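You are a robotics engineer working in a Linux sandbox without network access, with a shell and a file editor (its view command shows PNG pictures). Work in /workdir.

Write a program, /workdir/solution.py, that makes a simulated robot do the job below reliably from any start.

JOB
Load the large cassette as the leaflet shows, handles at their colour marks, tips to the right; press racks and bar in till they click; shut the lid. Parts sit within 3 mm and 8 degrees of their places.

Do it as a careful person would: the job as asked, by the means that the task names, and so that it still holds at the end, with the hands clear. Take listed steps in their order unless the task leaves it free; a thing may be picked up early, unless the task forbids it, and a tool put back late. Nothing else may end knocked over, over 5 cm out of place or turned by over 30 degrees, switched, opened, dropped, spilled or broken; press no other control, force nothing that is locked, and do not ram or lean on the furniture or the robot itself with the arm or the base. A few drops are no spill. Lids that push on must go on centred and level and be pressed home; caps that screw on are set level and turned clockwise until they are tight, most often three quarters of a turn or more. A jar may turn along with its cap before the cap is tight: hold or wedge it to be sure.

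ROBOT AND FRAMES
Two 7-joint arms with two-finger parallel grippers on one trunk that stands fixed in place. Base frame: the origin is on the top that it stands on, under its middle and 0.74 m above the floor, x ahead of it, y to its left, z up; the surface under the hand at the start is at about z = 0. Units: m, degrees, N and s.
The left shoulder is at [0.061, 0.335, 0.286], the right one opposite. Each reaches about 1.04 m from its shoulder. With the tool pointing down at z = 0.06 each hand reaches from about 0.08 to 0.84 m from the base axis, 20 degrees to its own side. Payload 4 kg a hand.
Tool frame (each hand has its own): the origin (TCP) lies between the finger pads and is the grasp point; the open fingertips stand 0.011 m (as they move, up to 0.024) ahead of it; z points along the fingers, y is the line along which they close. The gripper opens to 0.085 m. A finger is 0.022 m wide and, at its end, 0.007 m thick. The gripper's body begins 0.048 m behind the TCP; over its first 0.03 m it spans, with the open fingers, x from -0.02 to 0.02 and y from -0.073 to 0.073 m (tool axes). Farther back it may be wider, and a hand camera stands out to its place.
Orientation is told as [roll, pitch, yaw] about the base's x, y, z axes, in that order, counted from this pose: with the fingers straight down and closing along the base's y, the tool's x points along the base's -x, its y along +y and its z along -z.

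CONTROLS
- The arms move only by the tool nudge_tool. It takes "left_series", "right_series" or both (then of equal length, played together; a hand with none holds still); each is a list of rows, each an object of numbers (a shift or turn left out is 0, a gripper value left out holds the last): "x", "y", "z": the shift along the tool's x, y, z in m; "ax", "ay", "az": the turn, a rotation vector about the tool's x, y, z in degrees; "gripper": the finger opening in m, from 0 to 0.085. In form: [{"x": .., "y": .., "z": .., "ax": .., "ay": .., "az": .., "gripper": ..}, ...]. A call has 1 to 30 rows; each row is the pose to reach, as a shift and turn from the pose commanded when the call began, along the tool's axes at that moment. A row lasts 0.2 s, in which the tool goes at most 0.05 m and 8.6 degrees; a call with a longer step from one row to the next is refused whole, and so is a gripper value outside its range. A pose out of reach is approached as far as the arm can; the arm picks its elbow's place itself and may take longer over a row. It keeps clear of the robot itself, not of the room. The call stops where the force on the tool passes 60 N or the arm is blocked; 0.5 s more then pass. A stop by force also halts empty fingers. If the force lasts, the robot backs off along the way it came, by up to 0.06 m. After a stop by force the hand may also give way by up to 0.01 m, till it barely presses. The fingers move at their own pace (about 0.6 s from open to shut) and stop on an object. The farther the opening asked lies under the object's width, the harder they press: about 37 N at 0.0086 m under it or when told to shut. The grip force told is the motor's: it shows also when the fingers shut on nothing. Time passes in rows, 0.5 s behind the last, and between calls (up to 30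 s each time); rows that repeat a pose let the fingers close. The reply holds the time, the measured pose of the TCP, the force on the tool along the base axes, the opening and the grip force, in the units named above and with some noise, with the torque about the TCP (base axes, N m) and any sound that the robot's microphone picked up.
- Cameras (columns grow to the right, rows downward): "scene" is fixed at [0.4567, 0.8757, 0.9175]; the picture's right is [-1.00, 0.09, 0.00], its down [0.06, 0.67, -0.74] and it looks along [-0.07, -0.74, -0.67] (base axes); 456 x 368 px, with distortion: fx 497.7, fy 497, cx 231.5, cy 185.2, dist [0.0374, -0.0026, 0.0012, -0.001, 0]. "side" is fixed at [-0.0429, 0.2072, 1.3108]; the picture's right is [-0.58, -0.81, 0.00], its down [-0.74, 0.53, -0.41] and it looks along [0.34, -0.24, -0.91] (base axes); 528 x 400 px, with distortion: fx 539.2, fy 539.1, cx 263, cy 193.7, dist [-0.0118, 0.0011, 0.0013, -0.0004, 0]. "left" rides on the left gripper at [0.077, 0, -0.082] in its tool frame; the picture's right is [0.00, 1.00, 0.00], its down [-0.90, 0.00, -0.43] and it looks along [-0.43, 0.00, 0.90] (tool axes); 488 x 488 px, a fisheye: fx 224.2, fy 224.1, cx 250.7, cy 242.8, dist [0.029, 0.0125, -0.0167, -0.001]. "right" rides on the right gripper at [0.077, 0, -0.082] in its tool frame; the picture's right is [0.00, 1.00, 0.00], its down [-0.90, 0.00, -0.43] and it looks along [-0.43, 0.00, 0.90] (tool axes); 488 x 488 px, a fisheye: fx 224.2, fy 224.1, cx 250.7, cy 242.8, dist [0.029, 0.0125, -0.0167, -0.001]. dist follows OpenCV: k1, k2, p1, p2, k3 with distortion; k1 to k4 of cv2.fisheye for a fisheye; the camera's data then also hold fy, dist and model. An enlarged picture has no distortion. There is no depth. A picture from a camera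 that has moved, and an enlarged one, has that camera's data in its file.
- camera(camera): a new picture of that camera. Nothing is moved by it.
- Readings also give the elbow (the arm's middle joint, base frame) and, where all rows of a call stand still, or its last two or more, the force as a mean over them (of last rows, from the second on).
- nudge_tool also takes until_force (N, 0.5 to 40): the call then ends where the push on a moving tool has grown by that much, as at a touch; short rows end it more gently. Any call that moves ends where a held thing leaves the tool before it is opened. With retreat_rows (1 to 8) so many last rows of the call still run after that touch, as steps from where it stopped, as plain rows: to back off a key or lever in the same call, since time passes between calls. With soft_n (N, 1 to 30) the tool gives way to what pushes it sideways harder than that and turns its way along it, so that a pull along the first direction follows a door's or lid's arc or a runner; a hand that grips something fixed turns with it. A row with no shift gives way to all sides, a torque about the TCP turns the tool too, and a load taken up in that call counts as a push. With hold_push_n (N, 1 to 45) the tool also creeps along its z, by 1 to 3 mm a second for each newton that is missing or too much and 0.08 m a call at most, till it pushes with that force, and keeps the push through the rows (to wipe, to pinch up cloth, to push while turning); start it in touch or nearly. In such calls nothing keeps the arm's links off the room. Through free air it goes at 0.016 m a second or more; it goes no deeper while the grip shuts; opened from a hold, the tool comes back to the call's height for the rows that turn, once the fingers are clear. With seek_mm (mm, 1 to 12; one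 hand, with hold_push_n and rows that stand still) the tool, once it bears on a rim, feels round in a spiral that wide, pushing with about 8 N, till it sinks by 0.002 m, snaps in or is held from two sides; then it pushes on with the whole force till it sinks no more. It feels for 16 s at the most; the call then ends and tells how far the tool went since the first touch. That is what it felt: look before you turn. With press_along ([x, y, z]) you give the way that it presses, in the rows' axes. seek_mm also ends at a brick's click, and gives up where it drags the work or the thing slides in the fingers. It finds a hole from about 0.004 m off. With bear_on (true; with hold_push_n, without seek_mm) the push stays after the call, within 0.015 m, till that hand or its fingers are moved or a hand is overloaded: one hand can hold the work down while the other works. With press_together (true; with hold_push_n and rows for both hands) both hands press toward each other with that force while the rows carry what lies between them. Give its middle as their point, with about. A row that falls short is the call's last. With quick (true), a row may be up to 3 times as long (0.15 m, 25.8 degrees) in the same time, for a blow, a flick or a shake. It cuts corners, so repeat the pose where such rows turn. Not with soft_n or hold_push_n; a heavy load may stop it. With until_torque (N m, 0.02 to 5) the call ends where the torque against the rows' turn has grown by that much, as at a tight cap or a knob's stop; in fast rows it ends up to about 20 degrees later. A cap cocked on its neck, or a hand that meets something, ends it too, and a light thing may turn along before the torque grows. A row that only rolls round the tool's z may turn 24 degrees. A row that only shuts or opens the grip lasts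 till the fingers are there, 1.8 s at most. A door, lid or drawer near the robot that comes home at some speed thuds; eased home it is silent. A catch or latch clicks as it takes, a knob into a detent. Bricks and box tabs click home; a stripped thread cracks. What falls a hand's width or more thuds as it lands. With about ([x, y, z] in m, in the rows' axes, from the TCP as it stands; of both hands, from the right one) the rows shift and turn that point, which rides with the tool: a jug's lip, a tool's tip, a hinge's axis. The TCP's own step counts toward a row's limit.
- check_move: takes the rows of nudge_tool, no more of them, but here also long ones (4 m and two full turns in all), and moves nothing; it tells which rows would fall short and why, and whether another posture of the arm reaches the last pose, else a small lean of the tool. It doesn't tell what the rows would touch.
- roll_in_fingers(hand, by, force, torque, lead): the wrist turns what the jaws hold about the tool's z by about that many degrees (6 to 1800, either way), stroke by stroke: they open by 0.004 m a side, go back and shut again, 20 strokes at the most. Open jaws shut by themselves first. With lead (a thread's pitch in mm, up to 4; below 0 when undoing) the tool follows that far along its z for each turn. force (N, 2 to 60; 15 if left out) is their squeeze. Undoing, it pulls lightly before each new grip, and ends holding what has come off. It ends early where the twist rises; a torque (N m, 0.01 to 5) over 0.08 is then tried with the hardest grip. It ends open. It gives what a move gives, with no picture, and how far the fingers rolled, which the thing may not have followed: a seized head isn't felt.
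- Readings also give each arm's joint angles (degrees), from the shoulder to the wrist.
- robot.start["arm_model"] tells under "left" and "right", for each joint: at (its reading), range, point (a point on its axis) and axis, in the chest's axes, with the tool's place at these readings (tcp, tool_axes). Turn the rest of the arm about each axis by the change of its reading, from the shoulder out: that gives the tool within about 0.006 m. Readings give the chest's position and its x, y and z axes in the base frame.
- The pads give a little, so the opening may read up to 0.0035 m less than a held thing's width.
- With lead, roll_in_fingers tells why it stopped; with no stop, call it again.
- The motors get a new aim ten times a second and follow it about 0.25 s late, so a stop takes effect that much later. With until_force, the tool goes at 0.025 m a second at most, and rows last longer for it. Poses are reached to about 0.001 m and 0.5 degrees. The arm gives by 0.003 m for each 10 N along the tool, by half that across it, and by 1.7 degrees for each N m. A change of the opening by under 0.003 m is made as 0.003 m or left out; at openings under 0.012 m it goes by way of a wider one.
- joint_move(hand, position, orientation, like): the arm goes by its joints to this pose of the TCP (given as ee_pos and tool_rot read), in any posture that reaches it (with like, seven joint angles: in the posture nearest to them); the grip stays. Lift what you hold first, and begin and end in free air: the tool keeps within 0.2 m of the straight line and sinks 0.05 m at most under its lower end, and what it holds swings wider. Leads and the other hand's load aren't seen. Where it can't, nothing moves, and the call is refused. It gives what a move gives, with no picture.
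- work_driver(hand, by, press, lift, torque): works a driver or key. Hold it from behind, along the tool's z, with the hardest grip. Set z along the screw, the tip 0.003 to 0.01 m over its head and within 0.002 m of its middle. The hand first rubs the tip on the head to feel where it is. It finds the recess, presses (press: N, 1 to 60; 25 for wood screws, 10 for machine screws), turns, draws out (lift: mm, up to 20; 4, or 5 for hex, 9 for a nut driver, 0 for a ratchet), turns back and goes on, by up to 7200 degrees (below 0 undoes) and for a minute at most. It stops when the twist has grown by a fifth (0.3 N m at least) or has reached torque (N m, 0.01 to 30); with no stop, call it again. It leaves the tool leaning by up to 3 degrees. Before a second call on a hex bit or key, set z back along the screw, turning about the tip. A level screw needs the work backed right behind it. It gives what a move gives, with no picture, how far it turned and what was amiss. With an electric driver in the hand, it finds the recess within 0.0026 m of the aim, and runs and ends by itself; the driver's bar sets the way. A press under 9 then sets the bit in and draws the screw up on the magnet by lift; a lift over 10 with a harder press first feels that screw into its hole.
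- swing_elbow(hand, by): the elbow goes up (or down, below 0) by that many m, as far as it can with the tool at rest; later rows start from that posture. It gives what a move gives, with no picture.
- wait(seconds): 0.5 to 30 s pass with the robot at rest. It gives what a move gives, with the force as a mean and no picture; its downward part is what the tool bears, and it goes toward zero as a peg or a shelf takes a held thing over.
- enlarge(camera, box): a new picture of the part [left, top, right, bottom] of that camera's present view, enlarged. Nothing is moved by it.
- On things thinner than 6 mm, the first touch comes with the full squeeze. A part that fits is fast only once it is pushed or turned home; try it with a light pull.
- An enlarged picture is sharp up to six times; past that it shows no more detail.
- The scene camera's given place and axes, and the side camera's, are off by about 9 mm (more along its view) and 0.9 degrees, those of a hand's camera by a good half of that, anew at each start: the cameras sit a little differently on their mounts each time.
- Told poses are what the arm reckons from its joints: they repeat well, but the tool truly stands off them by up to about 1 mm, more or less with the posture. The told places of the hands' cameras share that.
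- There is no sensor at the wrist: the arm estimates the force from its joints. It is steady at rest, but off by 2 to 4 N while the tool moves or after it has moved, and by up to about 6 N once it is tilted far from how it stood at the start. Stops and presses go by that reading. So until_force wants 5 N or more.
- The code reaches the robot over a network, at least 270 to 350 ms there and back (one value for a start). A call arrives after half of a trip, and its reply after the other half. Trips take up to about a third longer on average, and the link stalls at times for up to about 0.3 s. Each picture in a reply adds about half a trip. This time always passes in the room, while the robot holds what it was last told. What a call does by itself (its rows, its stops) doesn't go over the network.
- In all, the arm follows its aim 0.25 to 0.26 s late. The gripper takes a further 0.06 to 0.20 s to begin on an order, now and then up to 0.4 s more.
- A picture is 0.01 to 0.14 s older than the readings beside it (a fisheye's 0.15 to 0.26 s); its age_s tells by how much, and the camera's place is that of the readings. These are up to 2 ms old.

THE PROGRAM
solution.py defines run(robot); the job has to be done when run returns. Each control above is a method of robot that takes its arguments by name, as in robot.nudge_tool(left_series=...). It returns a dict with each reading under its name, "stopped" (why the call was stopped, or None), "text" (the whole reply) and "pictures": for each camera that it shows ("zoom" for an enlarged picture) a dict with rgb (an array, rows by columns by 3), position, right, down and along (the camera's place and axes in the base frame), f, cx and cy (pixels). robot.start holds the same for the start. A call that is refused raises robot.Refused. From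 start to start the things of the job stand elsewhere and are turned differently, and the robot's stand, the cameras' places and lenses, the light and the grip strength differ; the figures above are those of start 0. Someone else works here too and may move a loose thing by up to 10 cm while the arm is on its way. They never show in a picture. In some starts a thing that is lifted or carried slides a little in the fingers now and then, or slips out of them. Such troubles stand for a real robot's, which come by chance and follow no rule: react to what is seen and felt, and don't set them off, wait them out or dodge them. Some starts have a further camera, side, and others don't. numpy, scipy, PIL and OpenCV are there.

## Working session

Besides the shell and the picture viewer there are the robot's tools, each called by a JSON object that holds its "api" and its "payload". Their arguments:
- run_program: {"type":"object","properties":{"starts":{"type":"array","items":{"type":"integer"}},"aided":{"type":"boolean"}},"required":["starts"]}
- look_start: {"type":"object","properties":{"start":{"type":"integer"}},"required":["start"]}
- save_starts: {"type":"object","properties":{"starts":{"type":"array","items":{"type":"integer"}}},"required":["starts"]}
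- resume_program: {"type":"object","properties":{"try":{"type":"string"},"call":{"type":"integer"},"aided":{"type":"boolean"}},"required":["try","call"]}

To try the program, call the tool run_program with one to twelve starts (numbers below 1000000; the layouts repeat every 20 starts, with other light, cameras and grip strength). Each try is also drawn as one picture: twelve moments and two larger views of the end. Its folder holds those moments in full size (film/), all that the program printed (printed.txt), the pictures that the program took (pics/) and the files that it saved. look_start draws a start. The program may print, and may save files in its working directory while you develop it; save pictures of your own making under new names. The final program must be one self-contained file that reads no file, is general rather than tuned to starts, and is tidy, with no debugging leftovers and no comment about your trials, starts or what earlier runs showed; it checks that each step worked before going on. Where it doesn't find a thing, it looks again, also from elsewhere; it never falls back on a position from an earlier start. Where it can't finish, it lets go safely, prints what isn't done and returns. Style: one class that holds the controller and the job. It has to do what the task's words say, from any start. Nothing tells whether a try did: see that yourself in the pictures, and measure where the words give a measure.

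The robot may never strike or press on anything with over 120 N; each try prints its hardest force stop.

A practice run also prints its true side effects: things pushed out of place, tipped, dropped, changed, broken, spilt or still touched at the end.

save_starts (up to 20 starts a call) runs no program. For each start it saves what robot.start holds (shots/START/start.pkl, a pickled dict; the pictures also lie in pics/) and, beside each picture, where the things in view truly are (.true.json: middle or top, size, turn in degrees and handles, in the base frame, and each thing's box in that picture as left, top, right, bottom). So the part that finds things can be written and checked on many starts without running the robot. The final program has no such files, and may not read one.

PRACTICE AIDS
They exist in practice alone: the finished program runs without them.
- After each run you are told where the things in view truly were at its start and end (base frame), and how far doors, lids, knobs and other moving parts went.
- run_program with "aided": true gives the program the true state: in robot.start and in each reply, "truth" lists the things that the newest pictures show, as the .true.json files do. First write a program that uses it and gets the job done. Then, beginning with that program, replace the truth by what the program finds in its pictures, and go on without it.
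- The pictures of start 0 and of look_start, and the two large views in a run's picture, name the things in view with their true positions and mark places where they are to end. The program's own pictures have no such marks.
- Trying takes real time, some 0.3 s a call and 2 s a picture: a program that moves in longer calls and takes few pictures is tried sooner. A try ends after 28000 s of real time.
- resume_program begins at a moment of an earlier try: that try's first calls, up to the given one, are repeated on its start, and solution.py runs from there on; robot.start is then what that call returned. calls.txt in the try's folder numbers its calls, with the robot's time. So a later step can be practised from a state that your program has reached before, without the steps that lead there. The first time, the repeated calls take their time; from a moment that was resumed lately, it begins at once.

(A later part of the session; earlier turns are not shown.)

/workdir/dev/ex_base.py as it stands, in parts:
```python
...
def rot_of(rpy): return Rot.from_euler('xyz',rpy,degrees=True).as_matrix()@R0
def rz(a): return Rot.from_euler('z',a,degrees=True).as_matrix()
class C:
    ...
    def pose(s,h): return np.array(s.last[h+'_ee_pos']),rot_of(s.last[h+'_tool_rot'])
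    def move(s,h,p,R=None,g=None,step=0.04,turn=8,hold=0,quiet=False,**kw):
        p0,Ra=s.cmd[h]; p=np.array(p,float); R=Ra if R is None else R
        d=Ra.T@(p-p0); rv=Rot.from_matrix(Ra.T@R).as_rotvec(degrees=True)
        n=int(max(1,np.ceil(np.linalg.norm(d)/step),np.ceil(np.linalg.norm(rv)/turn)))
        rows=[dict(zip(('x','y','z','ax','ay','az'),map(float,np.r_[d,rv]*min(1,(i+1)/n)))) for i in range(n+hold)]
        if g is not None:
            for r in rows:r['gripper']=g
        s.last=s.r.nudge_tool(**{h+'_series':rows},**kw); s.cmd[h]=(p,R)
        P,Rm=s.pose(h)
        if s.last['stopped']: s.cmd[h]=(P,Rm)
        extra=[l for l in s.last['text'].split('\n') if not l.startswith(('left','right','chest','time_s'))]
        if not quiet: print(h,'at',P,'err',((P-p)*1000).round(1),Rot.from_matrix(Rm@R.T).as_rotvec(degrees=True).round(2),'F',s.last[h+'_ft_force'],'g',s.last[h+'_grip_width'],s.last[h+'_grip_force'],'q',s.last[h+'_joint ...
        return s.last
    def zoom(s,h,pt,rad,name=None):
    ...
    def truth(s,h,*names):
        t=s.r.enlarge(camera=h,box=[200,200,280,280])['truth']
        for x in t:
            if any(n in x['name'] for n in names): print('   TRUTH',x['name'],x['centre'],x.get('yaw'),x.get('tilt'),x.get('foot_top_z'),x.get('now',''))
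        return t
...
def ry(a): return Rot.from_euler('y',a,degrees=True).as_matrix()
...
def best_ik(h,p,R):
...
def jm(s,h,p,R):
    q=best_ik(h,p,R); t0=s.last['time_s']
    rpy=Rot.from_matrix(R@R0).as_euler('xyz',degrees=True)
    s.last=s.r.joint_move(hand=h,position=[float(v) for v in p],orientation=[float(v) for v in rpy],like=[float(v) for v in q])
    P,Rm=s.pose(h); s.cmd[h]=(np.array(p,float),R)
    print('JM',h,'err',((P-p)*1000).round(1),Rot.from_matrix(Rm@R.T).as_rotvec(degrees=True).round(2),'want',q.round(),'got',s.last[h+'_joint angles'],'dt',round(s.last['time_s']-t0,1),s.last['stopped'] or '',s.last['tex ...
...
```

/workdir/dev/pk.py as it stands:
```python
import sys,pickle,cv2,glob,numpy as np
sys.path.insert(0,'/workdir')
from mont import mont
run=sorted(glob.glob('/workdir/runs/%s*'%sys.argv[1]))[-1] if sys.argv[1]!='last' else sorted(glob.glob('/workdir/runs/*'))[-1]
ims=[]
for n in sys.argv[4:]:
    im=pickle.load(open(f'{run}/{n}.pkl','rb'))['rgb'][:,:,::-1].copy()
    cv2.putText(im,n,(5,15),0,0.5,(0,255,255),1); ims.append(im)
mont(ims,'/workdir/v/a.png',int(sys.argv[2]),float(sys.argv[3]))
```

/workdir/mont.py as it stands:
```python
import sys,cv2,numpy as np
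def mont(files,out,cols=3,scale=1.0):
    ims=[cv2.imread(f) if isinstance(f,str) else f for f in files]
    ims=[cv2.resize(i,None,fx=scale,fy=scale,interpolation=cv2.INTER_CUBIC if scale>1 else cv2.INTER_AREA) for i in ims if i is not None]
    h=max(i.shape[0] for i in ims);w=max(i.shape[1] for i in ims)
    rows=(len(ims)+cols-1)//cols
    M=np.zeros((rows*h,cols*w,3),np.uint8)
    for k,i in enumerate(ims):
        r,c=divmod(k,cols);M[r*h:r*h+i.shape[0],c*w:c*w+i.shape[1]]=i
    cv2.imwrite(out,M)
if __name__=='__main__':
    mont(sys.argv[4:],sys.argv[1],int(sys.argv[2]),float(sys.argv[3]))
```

View /workdir/v/a.png

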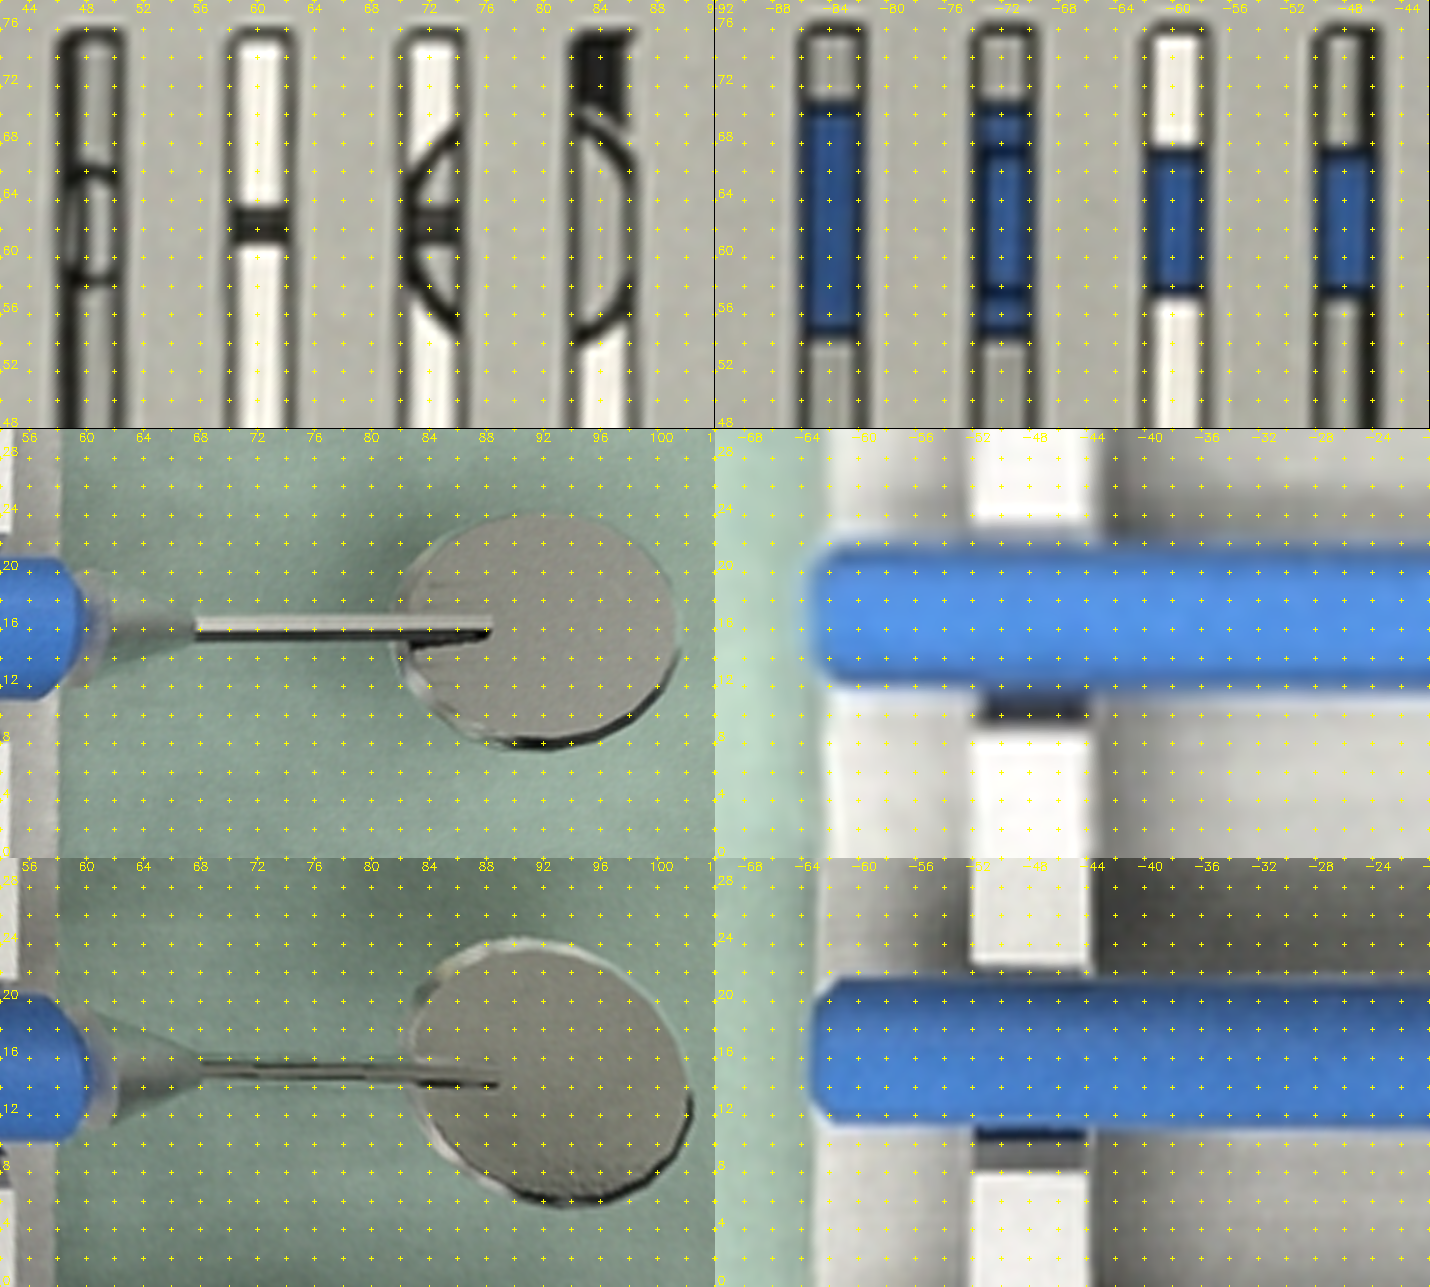

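```bash
cd /workdir; sed -i "s/if not l.startswith(('left','right','chest','time_s'))\]/if not l.startswith(('left_','right_','chest','time_s','left joints','right joints'))]/" dev/ex_base.py; cat >> dev/ex_base.py <<'E'
def fix(s,h,p,R,n=2):
    for _ in range(n):
        P,Rm=s.pose(h); p0,Ra=s.cmd[h]
        s.move(h,p0+np.array(p)-P,R@Rm.T@Ra,hold=1)
C.fix=fix
def rx(a): return Rot.from_euler('x',a,degrees=True).as_matrix()
E
cat dev/ex_base.py > solution.py; cat >> solution.py <<'E'
def run(robot):
    c=C(robot); h='right'
    c.move('left',[0.45,0.15,0.36])
    c.move('left',[0.25,0.60,0.42])
    K=np.array([0.3243,-0.1758,0.0]); Rk=rz(3.58)
    c.move(h,[0.5,-0.35,0.3])
    R=rot_of([0,0,180])
    c.jm(h,[0.48,-0.30,0.28],R)
    c.move(h,[0.48,-0.30,0.035],g=0.0,hold=3)
    c.move(h,[0.48,-0.30,0.015],until_force=6,step=0.002)
    c.cmd[h]=c.pose(h)
    c.move(h,[0.48,-0.30,0.06],R,g=0.03)
    c.move(h,[0.3013,-0.308,0.06],R,g=0.03)
    c.move(h,[0.3013,-0.308,0.032],R,step=0.01)
    c.move(h,[0.3013,-0.308,0.032],R,g=0.0,hold=3)
    c.move(h,[0.3013,-0.308,0.08],R)
    P,Rm=c.pose(h); c.zoom(h,P+Rm@[0.03,0,0.02],0.07,'held')
    c.truth(h,'rack')
    R=rot_of([0,0,93.58]); T=K+Rk@[0.037,0,0]
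    c.move(h,T+[0,0,0.08],R)
    c.move(h,T+[0,0,0.048],R); c.fix(h,T+[0,0,0.048],R)
    c.zoom(h,T+Rk@[0,-0.05,0.01],0.05,'over')
    for z in (0.043,0.041,0.040,0.039,0.038,0.036,0.034,0.032,0.030,0.028):
        c.move(h,T+[0,0,z],hold=1)
    c.truth(h,'rack','cassette')
    c.move(h,T+[0,0,0.039],hold=1)
    c.move(h,T+[0,0,0.039],g=0.025,hold=2)
    c.move(h,T+[0,0,0.09]); c.zoom(h,T+Rk@[0,-0.0,0.01],0.1,'in1')
    c.truth(h,'rack','cassette')
    # upright the lying rack
    B=np.array([0.4083,-0.3743,0]); u=np.array([0,1.,0])
    R=rot_of([0,0,90])     # camera on the base side (-y)
    R=rot_of([0,0,270])    # camera on the teeth side (+y)
    G=B+u*(0.0125-0.0088+0.011)+[0,0,0.0242+0.0015]
    c.move(h,[0.40,-0.33,0.09])
    c.move(h,[0.41,-0.36,0.09],rot_of([0,0,180]))
    c.move(h,G+[0,0,0.02],R,g=0.0178); c.fix(h,G+[0,0,0.02],R)
    c.zoom(h,B,0.04,'t0')
    c.move(h,G,step=0.005,hold=1)
    c.zoom(h,B,0.04,'t1')
    c.move(h,G,g=0.008,hold=3)
    c.zoom(h,B,0.04,'t2')
    c.move(h,G+[0,0,0.01],step=0.005)
    c.truth(h,'rack')
    piv=B-u*0.0088+[0,0,0.01]
    for a in (20,40,55,66):
        Q=rx(a); c.move(h,piv+Q@(G+[0,0,0.01]-piv),Q@R,turn=5)
    c.truth(h,'rack')
    c.zoom(h,B,0.04,'t3')
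    p=c.cmd[h][0]-[0,0,0.0095]; c.move(h,p,step=0.003,hold=1)
    c.move(h,p,g=0.018,hold=3)
    c.truth(h,'rack')
    c.zoom(h,B,0.04,'t4')
    c.move(h,p+[0,-0.0,0.04],step=0.01)
    c.truth(h,'rack')
E
```

```text
(no output)
```

{"api": "run_program", "payload": {"starts": [0], "aided": true}}

```text
start 0: the program ran to its end; ended at 91 s after 58 calls; force stops 0; side effects: none; picture: runs/005_start0/film.png
truly, at the start (base frame, m): large steel cassette middle [0.323, -0.176, 0.018], turned 4.0 degrees; blue mirror middle [0.37, 0.057, 0.019], turned -66.0 degrees; yellow probe middle [0.427, 0.087, 0.019], turned -66.0 degrees; red scaler middle [0.28, 0.022, 0.019], turned -66.0 degrees; green plugger middle [0.397, 0.074, 0.019], turned -66.0 degrees; purple burnisher middle [0.309, 0.035, 0.019], turned -66.0 degrees; black spatula middle [0.34, 0.045, 0.019], turned -66.0 degrees; notched rack middle [0.3, -0.308, 0.009], turned -90.0 degrees; notched rack middle [0.408, -0.374, 0.006], turned -90.0 degrees; orange holding bar middle [0.285, -0.437, 0.005], turned -87.0 degrees; leaflet middle [0.622, 0.156, 0.133], turned -79.0 degrees; large cassette lid middle [0.314, -0.049, 0.125], turned to 112.0 degrees (shut 0.0, open 112.0); instrument rest middle [0.347, 0.067, 0.01], turned -66.0 degrees; mouth prop middle [0.35, -0.7, 0.129], turned 110.0 degrees; red waste tray middle [0.28, 0.31, 0.014], turned -90.0 degrees; ultraviolet cabinet door middle [0.433, -0.774, 0.237], turned to 0.0 degrees (shut 0.0, open 110.0)
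truly, at the end (base frame, m): large steel cassette middle [0.323, -0.176, 0.018], turned 4.0 degrees; blue mirror middle [0.37, 0.057, 0.019], turned -66.0 degrees; yellow probe middle [0.427, 0.087, 0.019], turned -66.0 degrees; red scaler middle [0.28, 0.022, 0.019], turned -66.0 degrees; green plugger middle [0.397, 0.074, 0.019], turned -66.0 degrees; purple burnisher middle [0.309, 0.035, 0.019], turned -66.0 degrees; black spatula middle [0.34, 0.045, 0.019], turned -66.0 degrees; notched rack middle [0.36, -0.174, 0.015], turned -176.0 degrees; notched rack middle [0.403, -0.368, 0.006], turned -89.0 degrees; orange holding bar middle [0.285, -0.437, 0.005], turned -87.0 degrees; green trap lid middle [0.29, 0.5, 0.107], turned -90.0 degrees; mouth prop middle [0.35, -0.7, 0.129], turned 110.0 degrees; large cassette lid middle [0.314, -0.049, 0.125], turned to 112.0 degrees (shut 0.0, open 112.0); suction trap middle [0.29, 0.5, 0.049], turned -90.0 degrees; ultraviolet cabinet door middle [0.439, -0.778, 0.237], turned to 0.0 degrees (shut 0.0, open 110.0)
truly, parts that move: large cassette lid turns from 0 (shut) to 112 (open) degrees: 112 at the start, 112 to 112 on the way, 112 at the end; ultraviolet cabinet door turns from 0 (shut) to 110 (open) degrees: 0 at the start, 0 to 0 on the way, 0 at the end
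0.36    0.0294] err [ 0.9 -0.4  3.7] [-0.2 -0.3  0.2] F [-0.9, 1.4, 10.5] g 0.0144 21.6 q [-18.2, 36.2, -17.8, 124.3, 27.3, 23.0, 68.6] 
right at [ 0.4083 -0.36    0.0354] err [ 0.  -0.4 -0.3] [0.  0.  0.1] F [-1.2, 1.4, -1.7] g 0.0144 22.3 q [-19.3, 35.5, -19.1, 123.9, 26.5, 24.6, 69.5] 
   TRUTH notched rack [0.36, -0.174, 0.015] -176.0 0 [0.006, 0.024] 
   TRUTH notched rack [0.408, -0.374, 0.012] -46.0 90 [0.005, 0.018] 
right at [ 0.4077 -0.3708  0.0417] err [-0.6 -1.  -0.5] [ 0.1  -0.09 -0.23] F [-0.8, -0.6, -1.1] g 0.0144 21.4 q [-51.1, 45.4, -40.7, 118.9, 16.6, 31.3, 93.4] 
right at [ 0.4076 -0.382   0.0446] err [-0.7 -0.4 -0.2] [ 0.3  -0.31 -0.16] F [-1.7, 1.2, -1.9] g 0.0144 21.6 q [-67.9, 61.4, -50.6, 109.3, 11.3, 45.2, 109.1] 
right at [ 0.4056 -0.3801  0.0483] err [-2.7 10.6  4.3] [-10.    -0.34   0.69] F [0.6, 0.9, -2.2] g 0.0144 21.3 q [-69.8, 64.9, -52.0, 107.0, 10.2, 49.1, 111.8] stopped in row 3 (right hand): the arm was blocked; the commanded pose is now the measured one the right forearm leant on something, up to 26 N stops so far: 1 stopped in row 3 (right hand): the arm was blocked; the commanded pose is now the measured one
right at [ 0.4029 -0.3795  0.0509] err [-5.4 17.5  9. ] [-18.4   -0.18   1.09] F [0.3, 1.2, -2.7] g 0.0144 21.6 q [-70.8, 66.6, -52.6, 105.8, 9.6, 51.5, 113.0] stopped in row 2 (right hand): the arm was blocked; the commanded pose is now the measured one the right forearm leant on something, up to 32 N stops so far: 2 stopped in row 2 (right hand): the arm was blocked; the commanded pose is now the measured one
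   TRUTH notched rack [0.36, -0.174, 0.015] -176.0 0 [0.006, 0.024] 
   TRUTH notched rack [0.403, -0.371, 0.025] -89.0 42 [0.014, 0.035] 
right at [ 0.4029 -0.3791  0.0415] err [0.  0.4 0.1] [0.1 0.  0.1] F [0.9, 1.3, -2.1] g 0.0144 21.8 q [-70.5, 67.7, -51.9, 105.6, 10.2, 50.7, 113.3]  stops so far: 2
right at [ 0.4028 -0.3792  0.0416] err [-0.1  0.3  0.2] [0.1 0.  0.1] F [0.8, 1.5, -1.8] g 0.0184 0.0 q [-70.5, 67.7, -51.9, 105.7, 10.2, 50.7, 113.3]  stops so far: 2
   TRUTH notched rack [0.36, -0.174, 0.015] -176.0 0 [0.006, 0.024] 
   TRUTH notched rack [0.403, -0.368, 0.006] -89.0 90 [0.0, 0.012] 
right at [ 0.4028 -0.3792  0.0816] err [-0.1  0.3  0.2] [ 0.   -0.07  0.03] F [0.5, 1.8, -2.3] g 0.0184 0.0 q [-71.8, 63.3, -54.9, 105.9, 7.7, 54.2, 111.9]  stops so far: 2
   TRUTH notched rack [0.36, -0.174, 0.015] -176.0 0 [0.006, 0.024] 
   TRUTH notched rack [0.403, -0.368, 0.006] -89.0 90 [0.0, 0.012]
```

```bash
cd /workdir; cut -c1-230 runs/005*/printed.txt | sed 's/ q \[[^]]*\]//' | head -42; python3 dev/pk.py 005 4 1 held over in1 t0 t1 t2 t3 t4
```

```text
left at [0.4495 0.1498 0.3596] err [-0.5 -0.2 -0.4] [-0.1 -0.1 -0. ] F [1.0, 0.4, -0.1] g 0.0852 0.0 
left at [0.2526 0.5946 0.4182] err [ 2.6 -5.4 -1.8] [0. 0. 0.] F [-1.1, 0.6, 0.1] g 0.0852 0.1  left hand out of reach, approached as far as the arm can: row 13 (row 13: joint 6, 
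right at [ 0.4995 -0.3501  0.3   ] err [-0.5 -0.1  0. ] [ 0.1 -0.1  0. ] F [-0.5, 1.2, -4.0] g 0.0852 0.1 
JM right err [0.1 0.4 0.2] [0.1 0.1 0.1] want [ 5. 17. -0. 91. -0. 72. -5.] got [4.6, 17.0, 1.0, 91.3, -0.4, 71.8, -3.4] dt 8.6  time_s: 17.5
right at [ 0.4795 -0.2998  0.0352] err [-0.5  0.2  0.2] [0.  0.1 0. ] F [0.4, 2.4, -0.4] g 0.0 29.6 
right at [ 0.4804 -0.2995  0.0239] err [0.4 0.5 8.9] [0.  0.1 0. ] F [0.7, 1.0, -0.5] g 0.0 30.0 stopped in row 10 (right hand): the force on the tool changed by as much as was asked; th
right at [ 0.4795 -0.3004  0.0601] err [-0.5 -0.4  0.1] [ 0.  -0.1  0. ] F [-0.2, 2.4, -2.3] g 0.03 0.0 
right at [ 0.3007 -0.3086  0.0595] err [-0.6 -0.6 -0.5] [ 0.  -0.2  0. ] F [0.6, 1.4, -0.1] g 0.03 0.0 
right at [ 0.3005 -0.3088  0.0316] err [-0.8 -0.8 -0.4] [0. 0. 0.] F [-0.7, 0.6, -0.3] g 0.03 0.1 
right at [ 0.3004 -0.3088  0.0318] err [-0.9 -0.8 -0.2] [ 0.  -0.1  0. ] F [-0.7, 1.0, 1.9] g 0.012 36.2 
right at [ 0.301  -0.3087  0.0798] err [-0.3 -0.7 -0.2] [ 0.  -0.1  0. ] F [-0.8, 0.3, -2.2] g 0.012 36.9 
   TRUTH notched rack [0.3, -0.308, 0.057] -90.0 0 [0.048, 0.066] 
   TRUTH notched rack [0.408, -0.374, 0.006] -90.0 90 [0.0, 0.012] 
right at [ 0.3614 -0.1733  0.0797] err [ 0.2  0.2 -0.3] [-0.2  -0.01  0.12] F [-1.7, 0.9, -3.2] g 0.012 36.7 
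right at [ 0.36   -0.174   0.0476] err [-1.2 -0.5 -0.4] [-0.1  -0.01  0.22] F [0.1, 2.6, -1.9] g 0.012 37.3 
right at [ 0.3619 -0.1732  0.0478] err [-0.6 -0.2 -0.6] [-0.2  -0.01  0.04] F [-0.2, 1.4, -2.9] g 0.012 37.2 
right at [ 0.3609 -0.1736  0.048 ] err [-0.9 -0.3 -0.6] [ 0.21 -0.09 -0.14] F [0.4, 0.6, -3.4] g 0.012 36.7 
right at [ 0.3608 -0.1743  0.0423] err [-0.4 -0.8 -0.7] [ 0.11 -0.09 -0.14] F [0.3, -0.7, -3.1] g 0.012 36.4 
right at [ 0.3606 -0.1743  0.0403] err [-0.6 -0.8 -0.7] [ 0.21 -0.09 -0.14] F [0.0, 0.2, -3.0] g 0.012 36.6 
right at [ 0.3606 -0.174   0.0392] err [-0.6 -0.5 -0.8] [ 0.21 -0.09 -0.14] F [0.2, 1.2, -3.0] g 0.012 36.8 
right at [ 0.3606 -0.1739  0.0391] err [-0.6 -0.4  0.1] [ 0.21 -0.09 -0.14] F [-0.2, 0.9, 0.3] g 0.012 37.0 
right at [ 0.3606 -0.1739  0.0391] err [-0.6 -0.4  1.1] [ 0.21 -0.09 -0.14] F [-0.1, 0.9, 0.2] g 0.012 36.9 
right at [ 0.3607 -0.1739  0.039 ] err [-0.5 -0.4  3. ] [ 0.21 -0.09 -0.04] F [-0.8, 0.2, 5.5] g 0.012 37.3 
right at [ 0.3609 -0.1737  0.039 ] err [-0.3 -0.2  5. ] [ 0.21 -0.09  0.06] F [-1.9, -0.2, 10.7] g 0.012 37.3 
right at [ 0.3609 -0.1735  0.0389] err [-0.3 -0.   6.9] [ 0.31 -0.08  0.06] F [-2.7, -1.0, 15.7] g 0.012 36.7 
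right at [ 0.3606 -0.1738  0.0377] err [-0.6 -0.3  7.7] [ 0.31 -0.18 -0.04] F [-4.0, 0.6, 18.9] g 0.012 36.9  heard: snap
right at [ 0.3606 -0.1737  0.0377] err [-0.6 -0.2  9.7] [ 0.31 -0.18 -0.04] F [-4.7, -1.8, 24.3] g 0.012 36.3 
   TRUTH large steel cassette [0.323, -0.176, 0.018] 4.0 0 [0.0, 0.035] 
   TRUTH notched rack [0.36, -0.173, 0.015] -176.0 0 [0.006, 0.024] 
   TRUTH notched rack [0.408, -0.374, 0.006] -90.0 90 [0.0, 0.012] 
   TRUTH large cassette lid [0.314, -0.049, 0.125] None None None 112.0
right at [ 0.3605 -0.174   0.0377] err [-0.7 -0.5 -1.3] [ 0.31 -0.18 -0.14] F [0.3, 3.4, -5.7] g 0.012 37.0 
right at [ 0.3604 -0.1738  0.0389] err [-0.8 -0.3 -0.1] [-0.19 -0.11 -0.14] F [-0.2, 0.9, -2.7] g 0.0248 0.1 
right at [ 0.3604 -0.1741  0.0901] err [-0.8 -0.6  0.1] [-0.19 -0.21 -0.14] F [0.5, 0.1, -1.9] g 0.0248 0.1 
   TRUTH large steel cassette [0.323, -0.176, 0.018] 4.0 0 [0.0, 0.035] 
   TRUTH notched rack [0.36, -0.174, 0.015] -176.0 0 [0.006, 0.024] 
   TRUTH notched rack [0.408, -0.374, 0.006] -90.0 90 [0.0, 0.012] 
   TRUTH large cassette lid [0.314, -0.049, 0.125] None None None 112.0
right at [ 0.3996 -0.3303  0.0897] err [-0.4 -0.3 -0.3] [ 0.11 -0.09 -0.04] F [-1.1, 0.4, -1.5] g 0.0248 0.0 
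right at [ 0.4097 -0.3604  0.0897] err [-0.3 -0.4 -0.3] [-0.2 -0.2  0.2] F [-0.7, 0.6, -0.1] g 0.0248 0.1 
right at [ 0.4078 -0.3601  0.0451] err [-0.5 -0.5 -0.6] [-0.1 -0.3  0. ] F [0.5, 1.7, -0.8] g 0.018 0.0 
right at [ 0.4077 -0.36    0.0462] err [-1.1 -0.9 -0.1] [-0.2 -0.1 -0.2] F [0.8, 1.2, -0.8] g 0.018 0.1 
```

View /workdir/v/a.png

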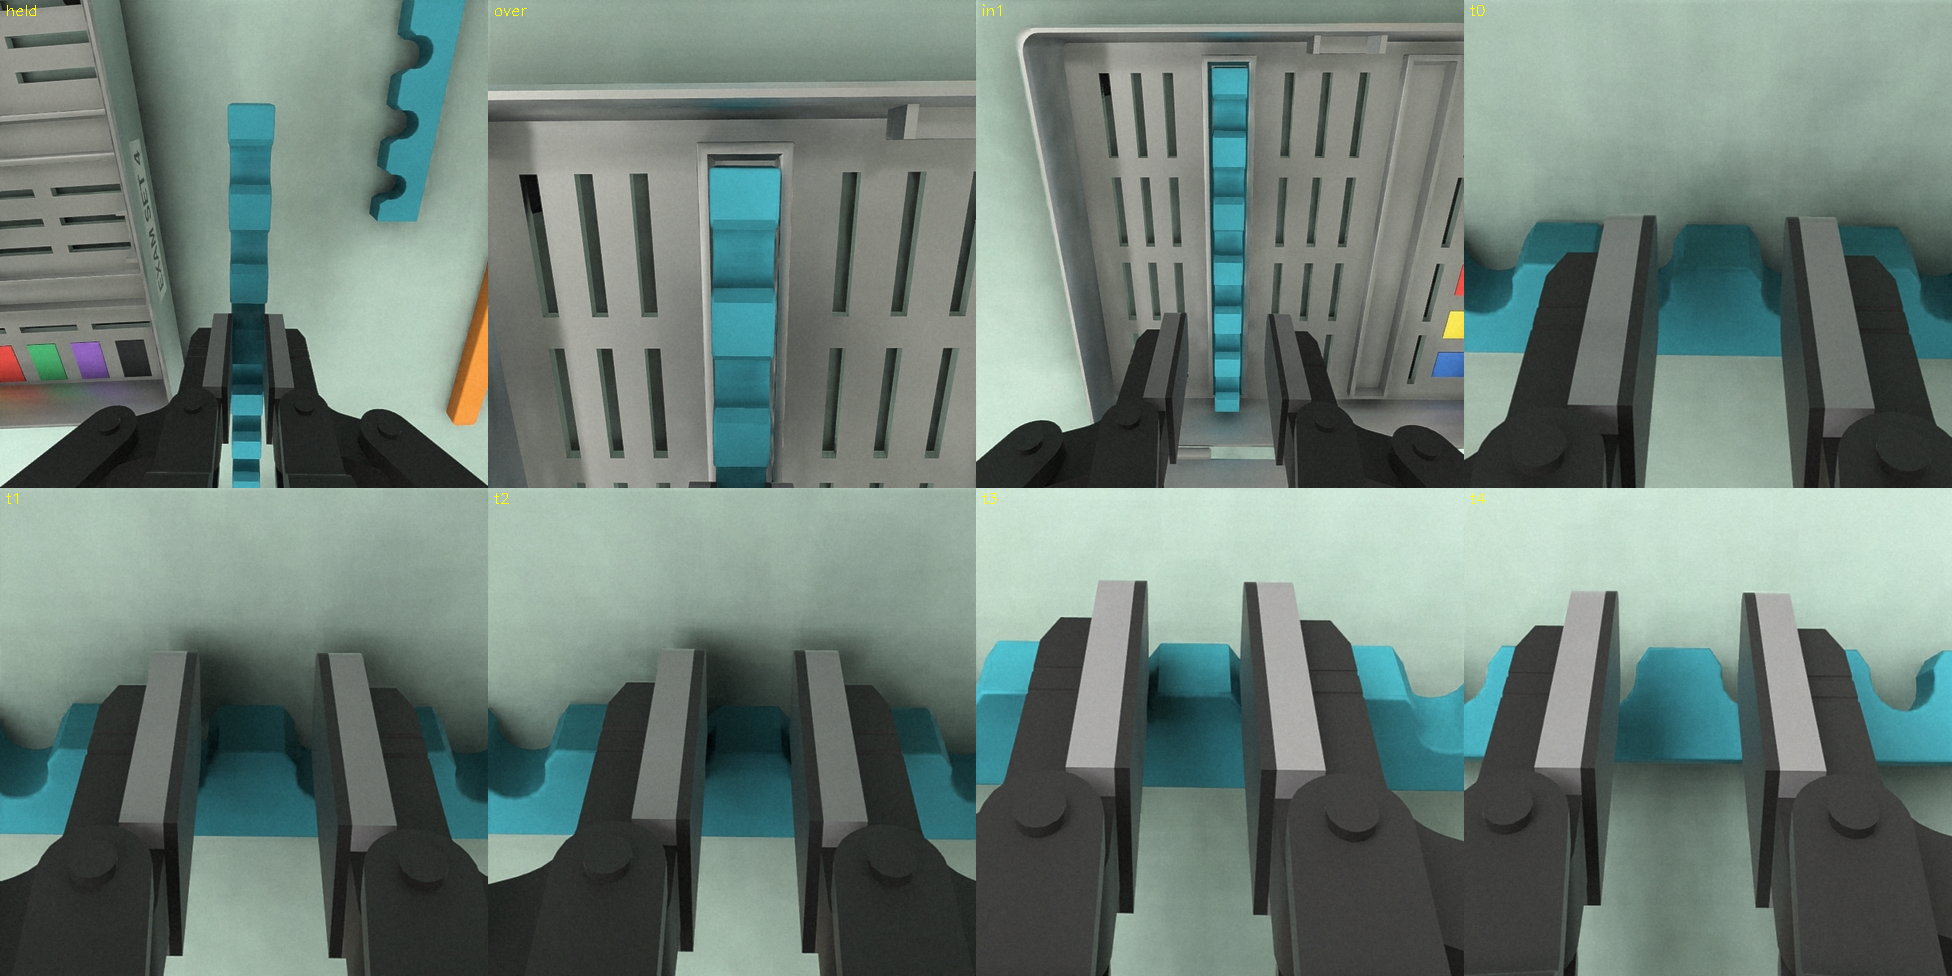

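```bash
cd /workdir; cat > dev/t.py <<'E'
exec(open('/workdir/dev/ex_base.py').read())
for spot in ([0.408,-0.374,0.04],[0.3,-0.3,0.04],[0.3,-0.1,0.04]):
  for d in range(0,360,30):
    out=[]
    for lean in (0,30,55):
        R=rz(d)@ry(lean)@rot_of([0,0,0]) # lean toward d, camera on the far (upper) side
        q=best_ik('right',np.array(spot),R); out.append(None if q is None else q.round().astype(int).tolist())
    print(spot,d,*out)
E
python3 dev/t.py | cut -c1-170 | head -24
cat dev/ex_base.py > solution.py; cat >> solution.py <<'E'
def run(robot):
    c=C(robot); h='right'
    c.move('left',[0.45,0.15,0.36])
    c.move('left',[0.25,0.58,0.40])
    K=np.array([0.3243,-0.1758,0.0]); Rk=rz(3.58)
    def arc(a,r,n=0): return K+Rk@np.array([0,0.092-r*np.cos(np.radians(a))+n*np.sin(np.radians(a)),0.037+r*np.sin(np.radians(a))+n*np.cos(np.radians(a))])
    c.move(h,[0.5,-0.35,0.3])
    R=rot_of([0,0,93.58])
    c.jm(h,arc(112,0.19)+[0,0,0.07],R)
    c.zoom(h,arc(112,0.19),0.04,'tab0')
    c.move(h,arc(112,0.19)+[0.06,0.05,0.07],rot_of([0,0,183.58]))
    c.move(h,arc(112,0.19)+[-0.0,0.0,0.07],rot_of([0,0,183.58]))
    c.zoom(h,arc(112,0.19),0.04,'tab1')
    R=rot_of([0,0,93.58])
    off=Rk@np.array([0,-0.004,0])+[0,0,0.0235-0.006]
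    c.move(h,arc(112,0.196)+off+[0,0,0.03],R,g=0.06)
    c.move(h,arc(112,0.196)+off,R,step=0.01)
    c.zoom(h,arc(112,0.19),0.04,'tab2')
    c.move(h,arc(112,0.196)+off,R,g=0.035,hold=3)
    c.zoom(h,arc(112,0.19),0.04,'tab3')
    for a in (105,98,90,82,75): c.move(h,arc(a,0.196)+off,R,step=0.01)
    c.truth(h,'cassette')
    for a in (68,60,52,45,38,30): c.move(h,arc(a,0.196)+off,R,step=0.01)
    c.truth(h,'cassette')
    c.zoom(h,arc(30,0.19),0.04,'tab4')
    for a in (22,15,10,5): c.move(h,arc(a,0.196)+off,R,step=0.01)
    c.truth(h,'cassette')
    c.zoom(h,arc(5,0.19),0.04,'tab5')
    c.move(h,c.cmd[h][0],R,g=0.06,hold=3)
    c.truth(h,'cassette')
    c.move(h,arc(0,0.17)+[0,0,0.08],R)
    c.zoom(h,arc(0,0.19),0.04,'tab6')
    c.move(h,arc(0,0.17)+[0,0,0.045],R,g=0,hold=3)
    c.move(h,arc(0,0.17)+[0,0,0.02],R,until_force=6,step=0.002)
    p=c.cmd[h][0]
    for d in (1,2,3,4,6,8,10,12):
        c.move(h,p-[0,0,d/1000],hold=1)
    c.truth(h,'cassette')
    c.move(h,p+[0,0,0.05])
    c.truth(h,'cassette')
    c.zoom(h,arc(0,0.19),0.04,'tab7')
E
```

```text
[0.408, -0.374, 0.04] 0 [18, 37, 34, 124, -42, 30, -132] [23, 59, 48, 95, -32, 75, -143] [15, 74, 42, 70, -23, 102, -152]
[0.408, -0.374, 0.04] 30 [-6, 33, 0, 124, 0, 23, -144] [21, 50, 26, 99, -6, 60, -145] [25, 69, 32, 77, -4, 89, -146]
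[0.408, -0.374, 0.04] 60 [-6, 33, 0, 124, 0, 23, -114] [22, 45, 14, 109, 17, 48, -144] [35, 62, 23, 93, 16, 71, -147]
[0.408, -0.374, 0.04] 90 [-6, 33, 0, 124, 0, 23, -84] [29, 41, 15, 122, 37, 32, -141] [55, 62, 34, 113, 24, 44, -141]
[0.408, -0.374, 0.04] 120 [-6, 33, 0, 124, 0, 23, -54] [51, 46, 44, 137, -97, 1, 18] [39, 55, 0, 136, 89, 54, 167]
[0.408, -0.374, 0.04] 150 [-6, 33, 0, 124, 0, 23, -24] None None
[0.408, -0.374, 0.04] 180 [-6, 33, 0, 124, 0, 23, 6] None None
[0.408, -0.374, 0.04] 210 [-6, 33, 0, 124, 0, 23, 36] None None
[0.408, -0.374, 0.04] 240 [-6, 33, 0, 124, 0, 23, 66] [-55, 42, -31, 131, -40, 16, 131] [-81, 65, -44, 126, -30, 23, 140]
[0.408, -0.374, 0.04] 270 [-6, 33, 0, 124, 0, 23, 96] [-40, 43, -15, 116, -26, 39, 140] [-55, 60, -23, 104, -26, 58, 148]
[0.408, -0.374, 0.04] 300 [-6, 33, 0, 124, 0, 23, 126] [-31, 47, -14, 104, -11, 54, 148] [-41, 64, -22, 85, -10, 79, 149]
[0.408, -0.374, 0.04] 330 [-19, 34, -18, 124, 24, 25, 133] [-36, 55, -38, 96, 19, 67, 142] [-32, 70, -32, 73, 9, 95, 151]
[0.3, -0.3, 0.04] 0 None [-23, 49, -41, 117, 27, 58, 143] [-22, 68, -43, 96, 23, 86, 145]
[0.3, -0.3, 0.04] 30 None [37, 45, 29, 118, -13, 51, -149] [45, 68, 43, 97, -19, 82, -142]
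[0.3, -0.3, 0.04] 60 None [49, 44, 30, 124, -3, 42, -139] [57, 63, 34, 106, -2, 67, -144]
[0.3, -0.3, 0.04] 90 None [61, 42, 31, 133, 10, 27, -134] [74, 61, 34, 120, 9, 48, -143]
[0.3, -0.3, 0.04] 120 None None [98, 67, 43, 137, 12, 21, -137]
[0.3, -0.3, 0.04] 150 None None None
[0.3, -0.3, 0.04] 180 None None None
[0.3, -0.3, 0.04] 210 None None None
[0.3, -0.3, 0.04] 240 None None None
[0.3, -0.3, 0.04] 270 None [-49, 41, -31, 140, -27, 17, 139] [-67, 61, -34, 129, -19, 36, 148]
[0.3, -0.3, 0.04] 300 None [-39, 43, -30, 129, -3, 34, 135] [-50, 62, -34, 113, -3, 57, 142]
[0.3, -0.3, 0.04] 330 None [-27, 44, -29, 120, 8, 47, 144] [-33, 63, -34, 101, 7, 73, 146]
```

{"api": "run_program", "payload": {"starts": [0], "aided": true}}

```text
start 0: the program ran to its end; ended at 71 s after 51 calls; force stops 0; side effects: none; picture: runs/006_start0/film.png
truly, at the start (base frame, m): large steel cassette middle [0.323, -0.176, 0.018], turned 4.0 degrees; blue mirror middle [0.37, 0.057, 0.019], turned -66.0 degrees; yellow probe middle [0.427, 0.087, 0.019], turned -66.0 degrees; red scaler middle [0.28, 0.022, 0.019], turned -66.0 degrees; green plugger middle [0.397, 0.074, 0.019], turned -66.0 degrees; purple burnisher middle [0.309, 0.035, 0.019], turned -66.0 degrees; black spatula middle [0.34, 0.045, 0.019], turned -66.0 degrees; notched rack middle [0.3, -0.308, 0.009], turned -90.0 degrees; notched rack middle [0.408, -0.374, 0.006], turned -90.0 degrees; orange holding bar middle [0.285, -0.437, 0.005], turned -87.0 degrees; leaflet middle [0.622, 0.156, 0.133], turned -79.0 degrees; large cassette lid middle [0.314, -0.049, 0.125], turned to 112.0 degrees (shut 0.0, open 112.0); instrument rest middle [0.347, 0.067, 0.01], turned -66.0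 degrees; mouth prop middle [0.35, -0.7, 0.129], turned 110.0 degrees; red waste tray middle [0.28, 0.31, 0.014], turned -90.0 degrees; ultraviolet cabinet door middle [0.433, -0.774, 0.237], turned to 0.0 degrees (shut 0.0, open 110.0)
truly, at the end (base frame, m): large steel cassette middle [0.324, -0.177, 0.018], turned 4.0 degrees; blue mirror middle [0.37, 0.057, 0.019], turned -66.0 degrees; yellow probe middle [0.427, 0.087, 0.019], turned -66.0 degrees; red scaler middle [0.28, 0.022, 0.019], turned -66.0 degrees; green plugger middle [0.397, 0.074, 0.019], turned -66.0 degrees; purple burnisher middle [0.309, 0.035, 0.019], turned -66.0 degrees; black spatula middle [0.34, 0.045, 0.019], turned -66.0 degrees; notched rack middle [0.3, -0.308, 0.009], turned -90.0 degrees; notched rack middle [0.408, -0.374, 0.006], turned -90.0 degrees; orange holding bar middle [0.285, -0.437, 0.005], turned -87.0 degrees; large cassette lid middle [0.324, -0.179, 0.037], turned to -0.0 degrees (shut 0.0, open 112.0); green trap lid middle [0.29, 0.5, 0.107], turned -90.0 degrees; instrument rest middle [0.347, 0.067, 0.01], turned -66.0 degrees; suction trap middle [0.29, 0.5, 0.049], turned -90.0 degrees; mouth prop middle [0.35, -0.7, 0.129], turned 110.0 degrees
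truly, parts that move: large cassette lid turns from 0 (shut) to 112 (open) degrees: 112 at the start, 0 to 112 on the way, -0 at the end; ultraviolet cabinet door turns from 0 (shut) to 110 (open) degrees: 0 at the start, 0 to 0 on the way, 0 at the end
 0.035] 
   TRUTH large cassette lid [0.324, -0.179, 0.041] None None None 2.5
right at [ 0.3286 -0.2535  0.1172] err [-0.6  0.1  0.2] [ 0.11 -0.09 -0.08] F [-0.5, 1.5, -1.7] g 0.0596 0.0 q [25.6, 15.1, 12.1, 132.7, -5.9, 32.5, -95.5] 
right at [ 0.329  -0.2542  0.0821] err [-0.2 -0.6  0.1] [-0.01  0.1  -0.08] F [-0.4, 0.0, -1.7] g 0.0 29.8 q [23.5, 21.0, 10.2, 135.0, -9.0, 24.7, -92.3] 
right at [ 0.3287 -0.2542  0.0697] err [-0.5 -0.6 12.7] [-0.01  0.1  -0.08] F [-0.4, 1.2, 1.5] g 0.0 26.6 q [22.8, 23.2, 9.3, 135.8, -10.1, 21.7, -91.3] stopped in row 9 (right hand): the force on the tool changed by as much as was asked; the commanded pose now lies on the row's line, as far along as the tool got stopped in row 9 (right hand): the force on the tool changed by as much as was asked; the commanded pose now lies on the row's line, as far along as the tool got
right at [ 0.3287 -0.2541  0.0693] err [0.  0.1 0.6] [0. 0. 0.] F [-0.6, 1.1, 3.1] g 0.0 27.3 q [22.8, 23.3, 9.3, 135.8, -10.1, 21.6, -91.3] 
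right at [ 0.3287 -0.2541  0.0689] err [0.  0.1 1.2] [0. 0. 0.] F [-0.6, 1.3, 4.2] g 0.0 26.6 q [22.8, 23.4, 9.3, 135.8, -10.1, 21.5, -91.3] 
right at [ 0.3289 -0.2541  0.0679] err [0.2 0.1 1.2] [0. 0. 0.] F [-0.4, 0.9, 4.9] g 0.0 27.0 q [22.7, 23.6, 9.2, 135.9, -10.2, 21.2, -91.2] 
right at [ 0.3289 -0.2541  0.0677] err [0.2 0.1 2. ] [0. 0. 0.] F [-0.8, 0.9, 4.9] g 0.0 27.1 q [22.7, 23.6, 9.2, 135.9, -10.2, 21.2, -91.2] 
right at [ 0.3289 -0.2544  0.0655] err [ 0.2 -0.2  1.8] [-0.   0.  -0.1] F [-0.1, 0.3, 4.8] g 0.0 27.4 q [22.5, 24.0, 9.0, 136.0, -10.4, 20.6, -91.0]  heard: click
right at [ 0.3289 -0.2543  0.0635] err [ 0.2 -0.1  1.8] [-0.   0.  -0.1] F [-0.4, 1.1, 5.3] g 0.0 27.3 q [22.3, 24.4, 8.8, 136.1, -10.6, 20.1, -90.9] 
right at [ 0.3289 -0.2543  0.0634] err [ 0.2 -0.1  3.7] [-0.1  -0.01 -0.1 ] F [-1.4, 1.0, 11.0] g 0.0 27.0 q [22.5, 24.4, 9.0, 136.1, -10.6, 20.1, -91.0] 
right at [ 0.3289 -0.2543  0.0634] err [ 0.2 -0.1  5.7] [-0.2  -0.01 -0.1 ] F [-2.2, 1.1, 16.6] g 0.0 26.6 q [22.7, 24.4, 9.1, 136.2, -10.6, 20.1, -91.1] 
   TRUTH large steel cassette [0.324, -0.177, 0.018] 4.0 0 [0.0, 0.035] 
   TRUTH large cassette lid [0.324, -0.179, 0.037] None None None -0.0
right at [ 0.3286 -0.2542  0.1194] err [-0.1  0.  -0.3] [0.1  0.01 0.  ] F [0.4, 0.3, -0.9] g 0.0 30.0 q [26.4, 14.8, 13.2, 132.5, -6.3, 33.3, -94.9] 
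   TRUTH large steel cassette [0.324, -0.177, 0.018] 4.0 0 [0.0, 0.035] 
   TRUTH large cassette lid [0.324, -0.179, 0.037] None None None -0.0
```

```bash
cd /workdir; cut -c1-230 runs/006*/printed.txt | sed 's/ q \[[^]]*\]//' | head -34|tail -27; python3 dev/pk.py 006 4 0.9 tab0 tab1 tab2 tab3 tab4 tab5 tab6 tab7
```

```text
right at [ 0.3144 -0.0143  0.2358] err [ 0.2  0.4 -0.4] [ 0.21 -0.09  0.12] F [-0.6, -0.6, -1.2] g 0.0604 0.1 
right at [ 0.3135 -0.0144  0.2369] err [-0.7  0.3  0.7] [0.4  0.03 0.22] F [-3.0, 1.0, 0.7] g 0.04 18.4 
right at [ 0.315  -0.0374  0.2444] err [-0.6 -0.1  0.6] [0.2  0.01 0.12] F [-2.6, 3.7, 0.2] g 0.04 19.0 
right at [ 0.3164 -0.0613  0.2493] err [-0.7 -0.6  0.7] [0.09 0.21 0.02] F [-3.3, 2.6, 0.0] g 0.04 18.8 
right at [ 0.3182 -0.0883  0.2507] err [-0.6 -0.3  0.2] [0.09 0.11 0.02] F [-3.7, 1.7, -1.1] g 0.04 19.2 
right at [ 0.32   -0.1158  0.2485] err [-0.5 -0.6 -0.1] [ 0.2   0.01 -0.08] F [-2.7, 0.3, -3.6] g 0.04 18.7 
right at [ 0.3212 -0.139   0.2434] err [-0.8 -0.4 -0.4] [ 0.19  0.11 -0.08] F [-1.7, 3.2, -4.4] g 0.04 18.3 
   TRUTH large steel cassette [0.323, -0.175, 0.018] 4.0 0 [0.0, 0.035] 
   TRUTH large cassette lid [0.319, -0.108, 0.128] None None None 74.3
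right at [ 0.3229 -0.1617  0.2355] err [-0.5 -0.4 -0.7] [ 0.19  0.11 -0.08] F [-1.0, 5.6, -4.0] g 0.04 18.6 
right at [ 0.3247 -0.186   0.2233] err [-0.2 -0.2 -0.9] [ 0.19  0.11 -0.18] F [-1.8, 4.2, -4.9] g 0.04 18.1 
right at [ 0.326  -0.2084  0.2081] err [-0.3  0.  -0.9] [ 0.2   0.01 -0.18] F [-0.6, 4.5, -3.5] g 0.04 18.6 
right at [ 0.3272 -0.2258  0.1929] err [-0.3  0.5 -0.2] [ 0.3   0.02 -0.08] F [-1.7, 5.6, -3.8] g 0.04 18.5 
right at [ 0.328  -0.2422  0.1742] err [-0.4 -0.1 -1. ] [ 0.2   0.01 -0.18] F [0.4, 3.9, -3.1] g 0.04 18.9 
right at [ 0.3292 -0.2576  0.1518] err [-0.2 -0.2 -0.7] [ 0.3   0.02 -0.08] F [-0.1, 4.7, -2.6] g 0.04 18.6 
   TRUTH large steel cassette [0.324, -0.176, 0.018] 4.0 0 [0.0, 0.035] 
   TRUTH large cassette lid [0.323, -0.167, 0.083] None None None 29.2
right at [ 0.3299 -0.2691  0.1279] err [-0.3  0.2 -0. ] [ 0.3   0.02 -0.08] F [0.2, 4.7, -1.0] g 0.04 18.6 
right at [ 0.3307 -0.2769  0.1049] err [ 0.1  0.  -0.3] [ 0.3   0.02 -0.08] F [0.4, 3.8, -1.8] g 0.04 18.4 
right at [ 0.3307 -0.2803  0.088 ] err [-0.2  0.3 -0.5] [ 0.3   0.02 -0.08] F [-1.9, 3.7, -1.2] g 0.04 18.7 
right at [ 0.3309 -0.2825  0.0716] err [-0.1  0.3  0. ] [ 0.2   0.01 -0.08] F [-0.9, 3.5, -0.8] g 0.04 18.6 
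   TRUTH large steel cassette [0.324, -0.177, 0.018] 4.0 0 [0.0, 0.035] 
   TRUTH large cassette lid [0.324, -0.179, 0.044] None None None 4.1
right at [ 0.3306 -0.2833  0.0716] err [-0.4 -0.5  0. ] [ 0.1   0.01 -0.08] F [-1.3, 1.1, -0.2] g 0.0596 0.2 
   TRUTH large steel cassette [0.324, -0.177, 0.018] 4.0 0 [0.0, 0.035] 
   TRUTH large cassette lid [0.324, -0.179, 0.041] None None None 2.5
right at [ 0.3286 -0.2535  0.1172] err [-0.6  0.1  0.2] [ 0.11 -0.09 -0.08] F [-0.5, 1.5, -1.7] g 0.0596 0.0 
```

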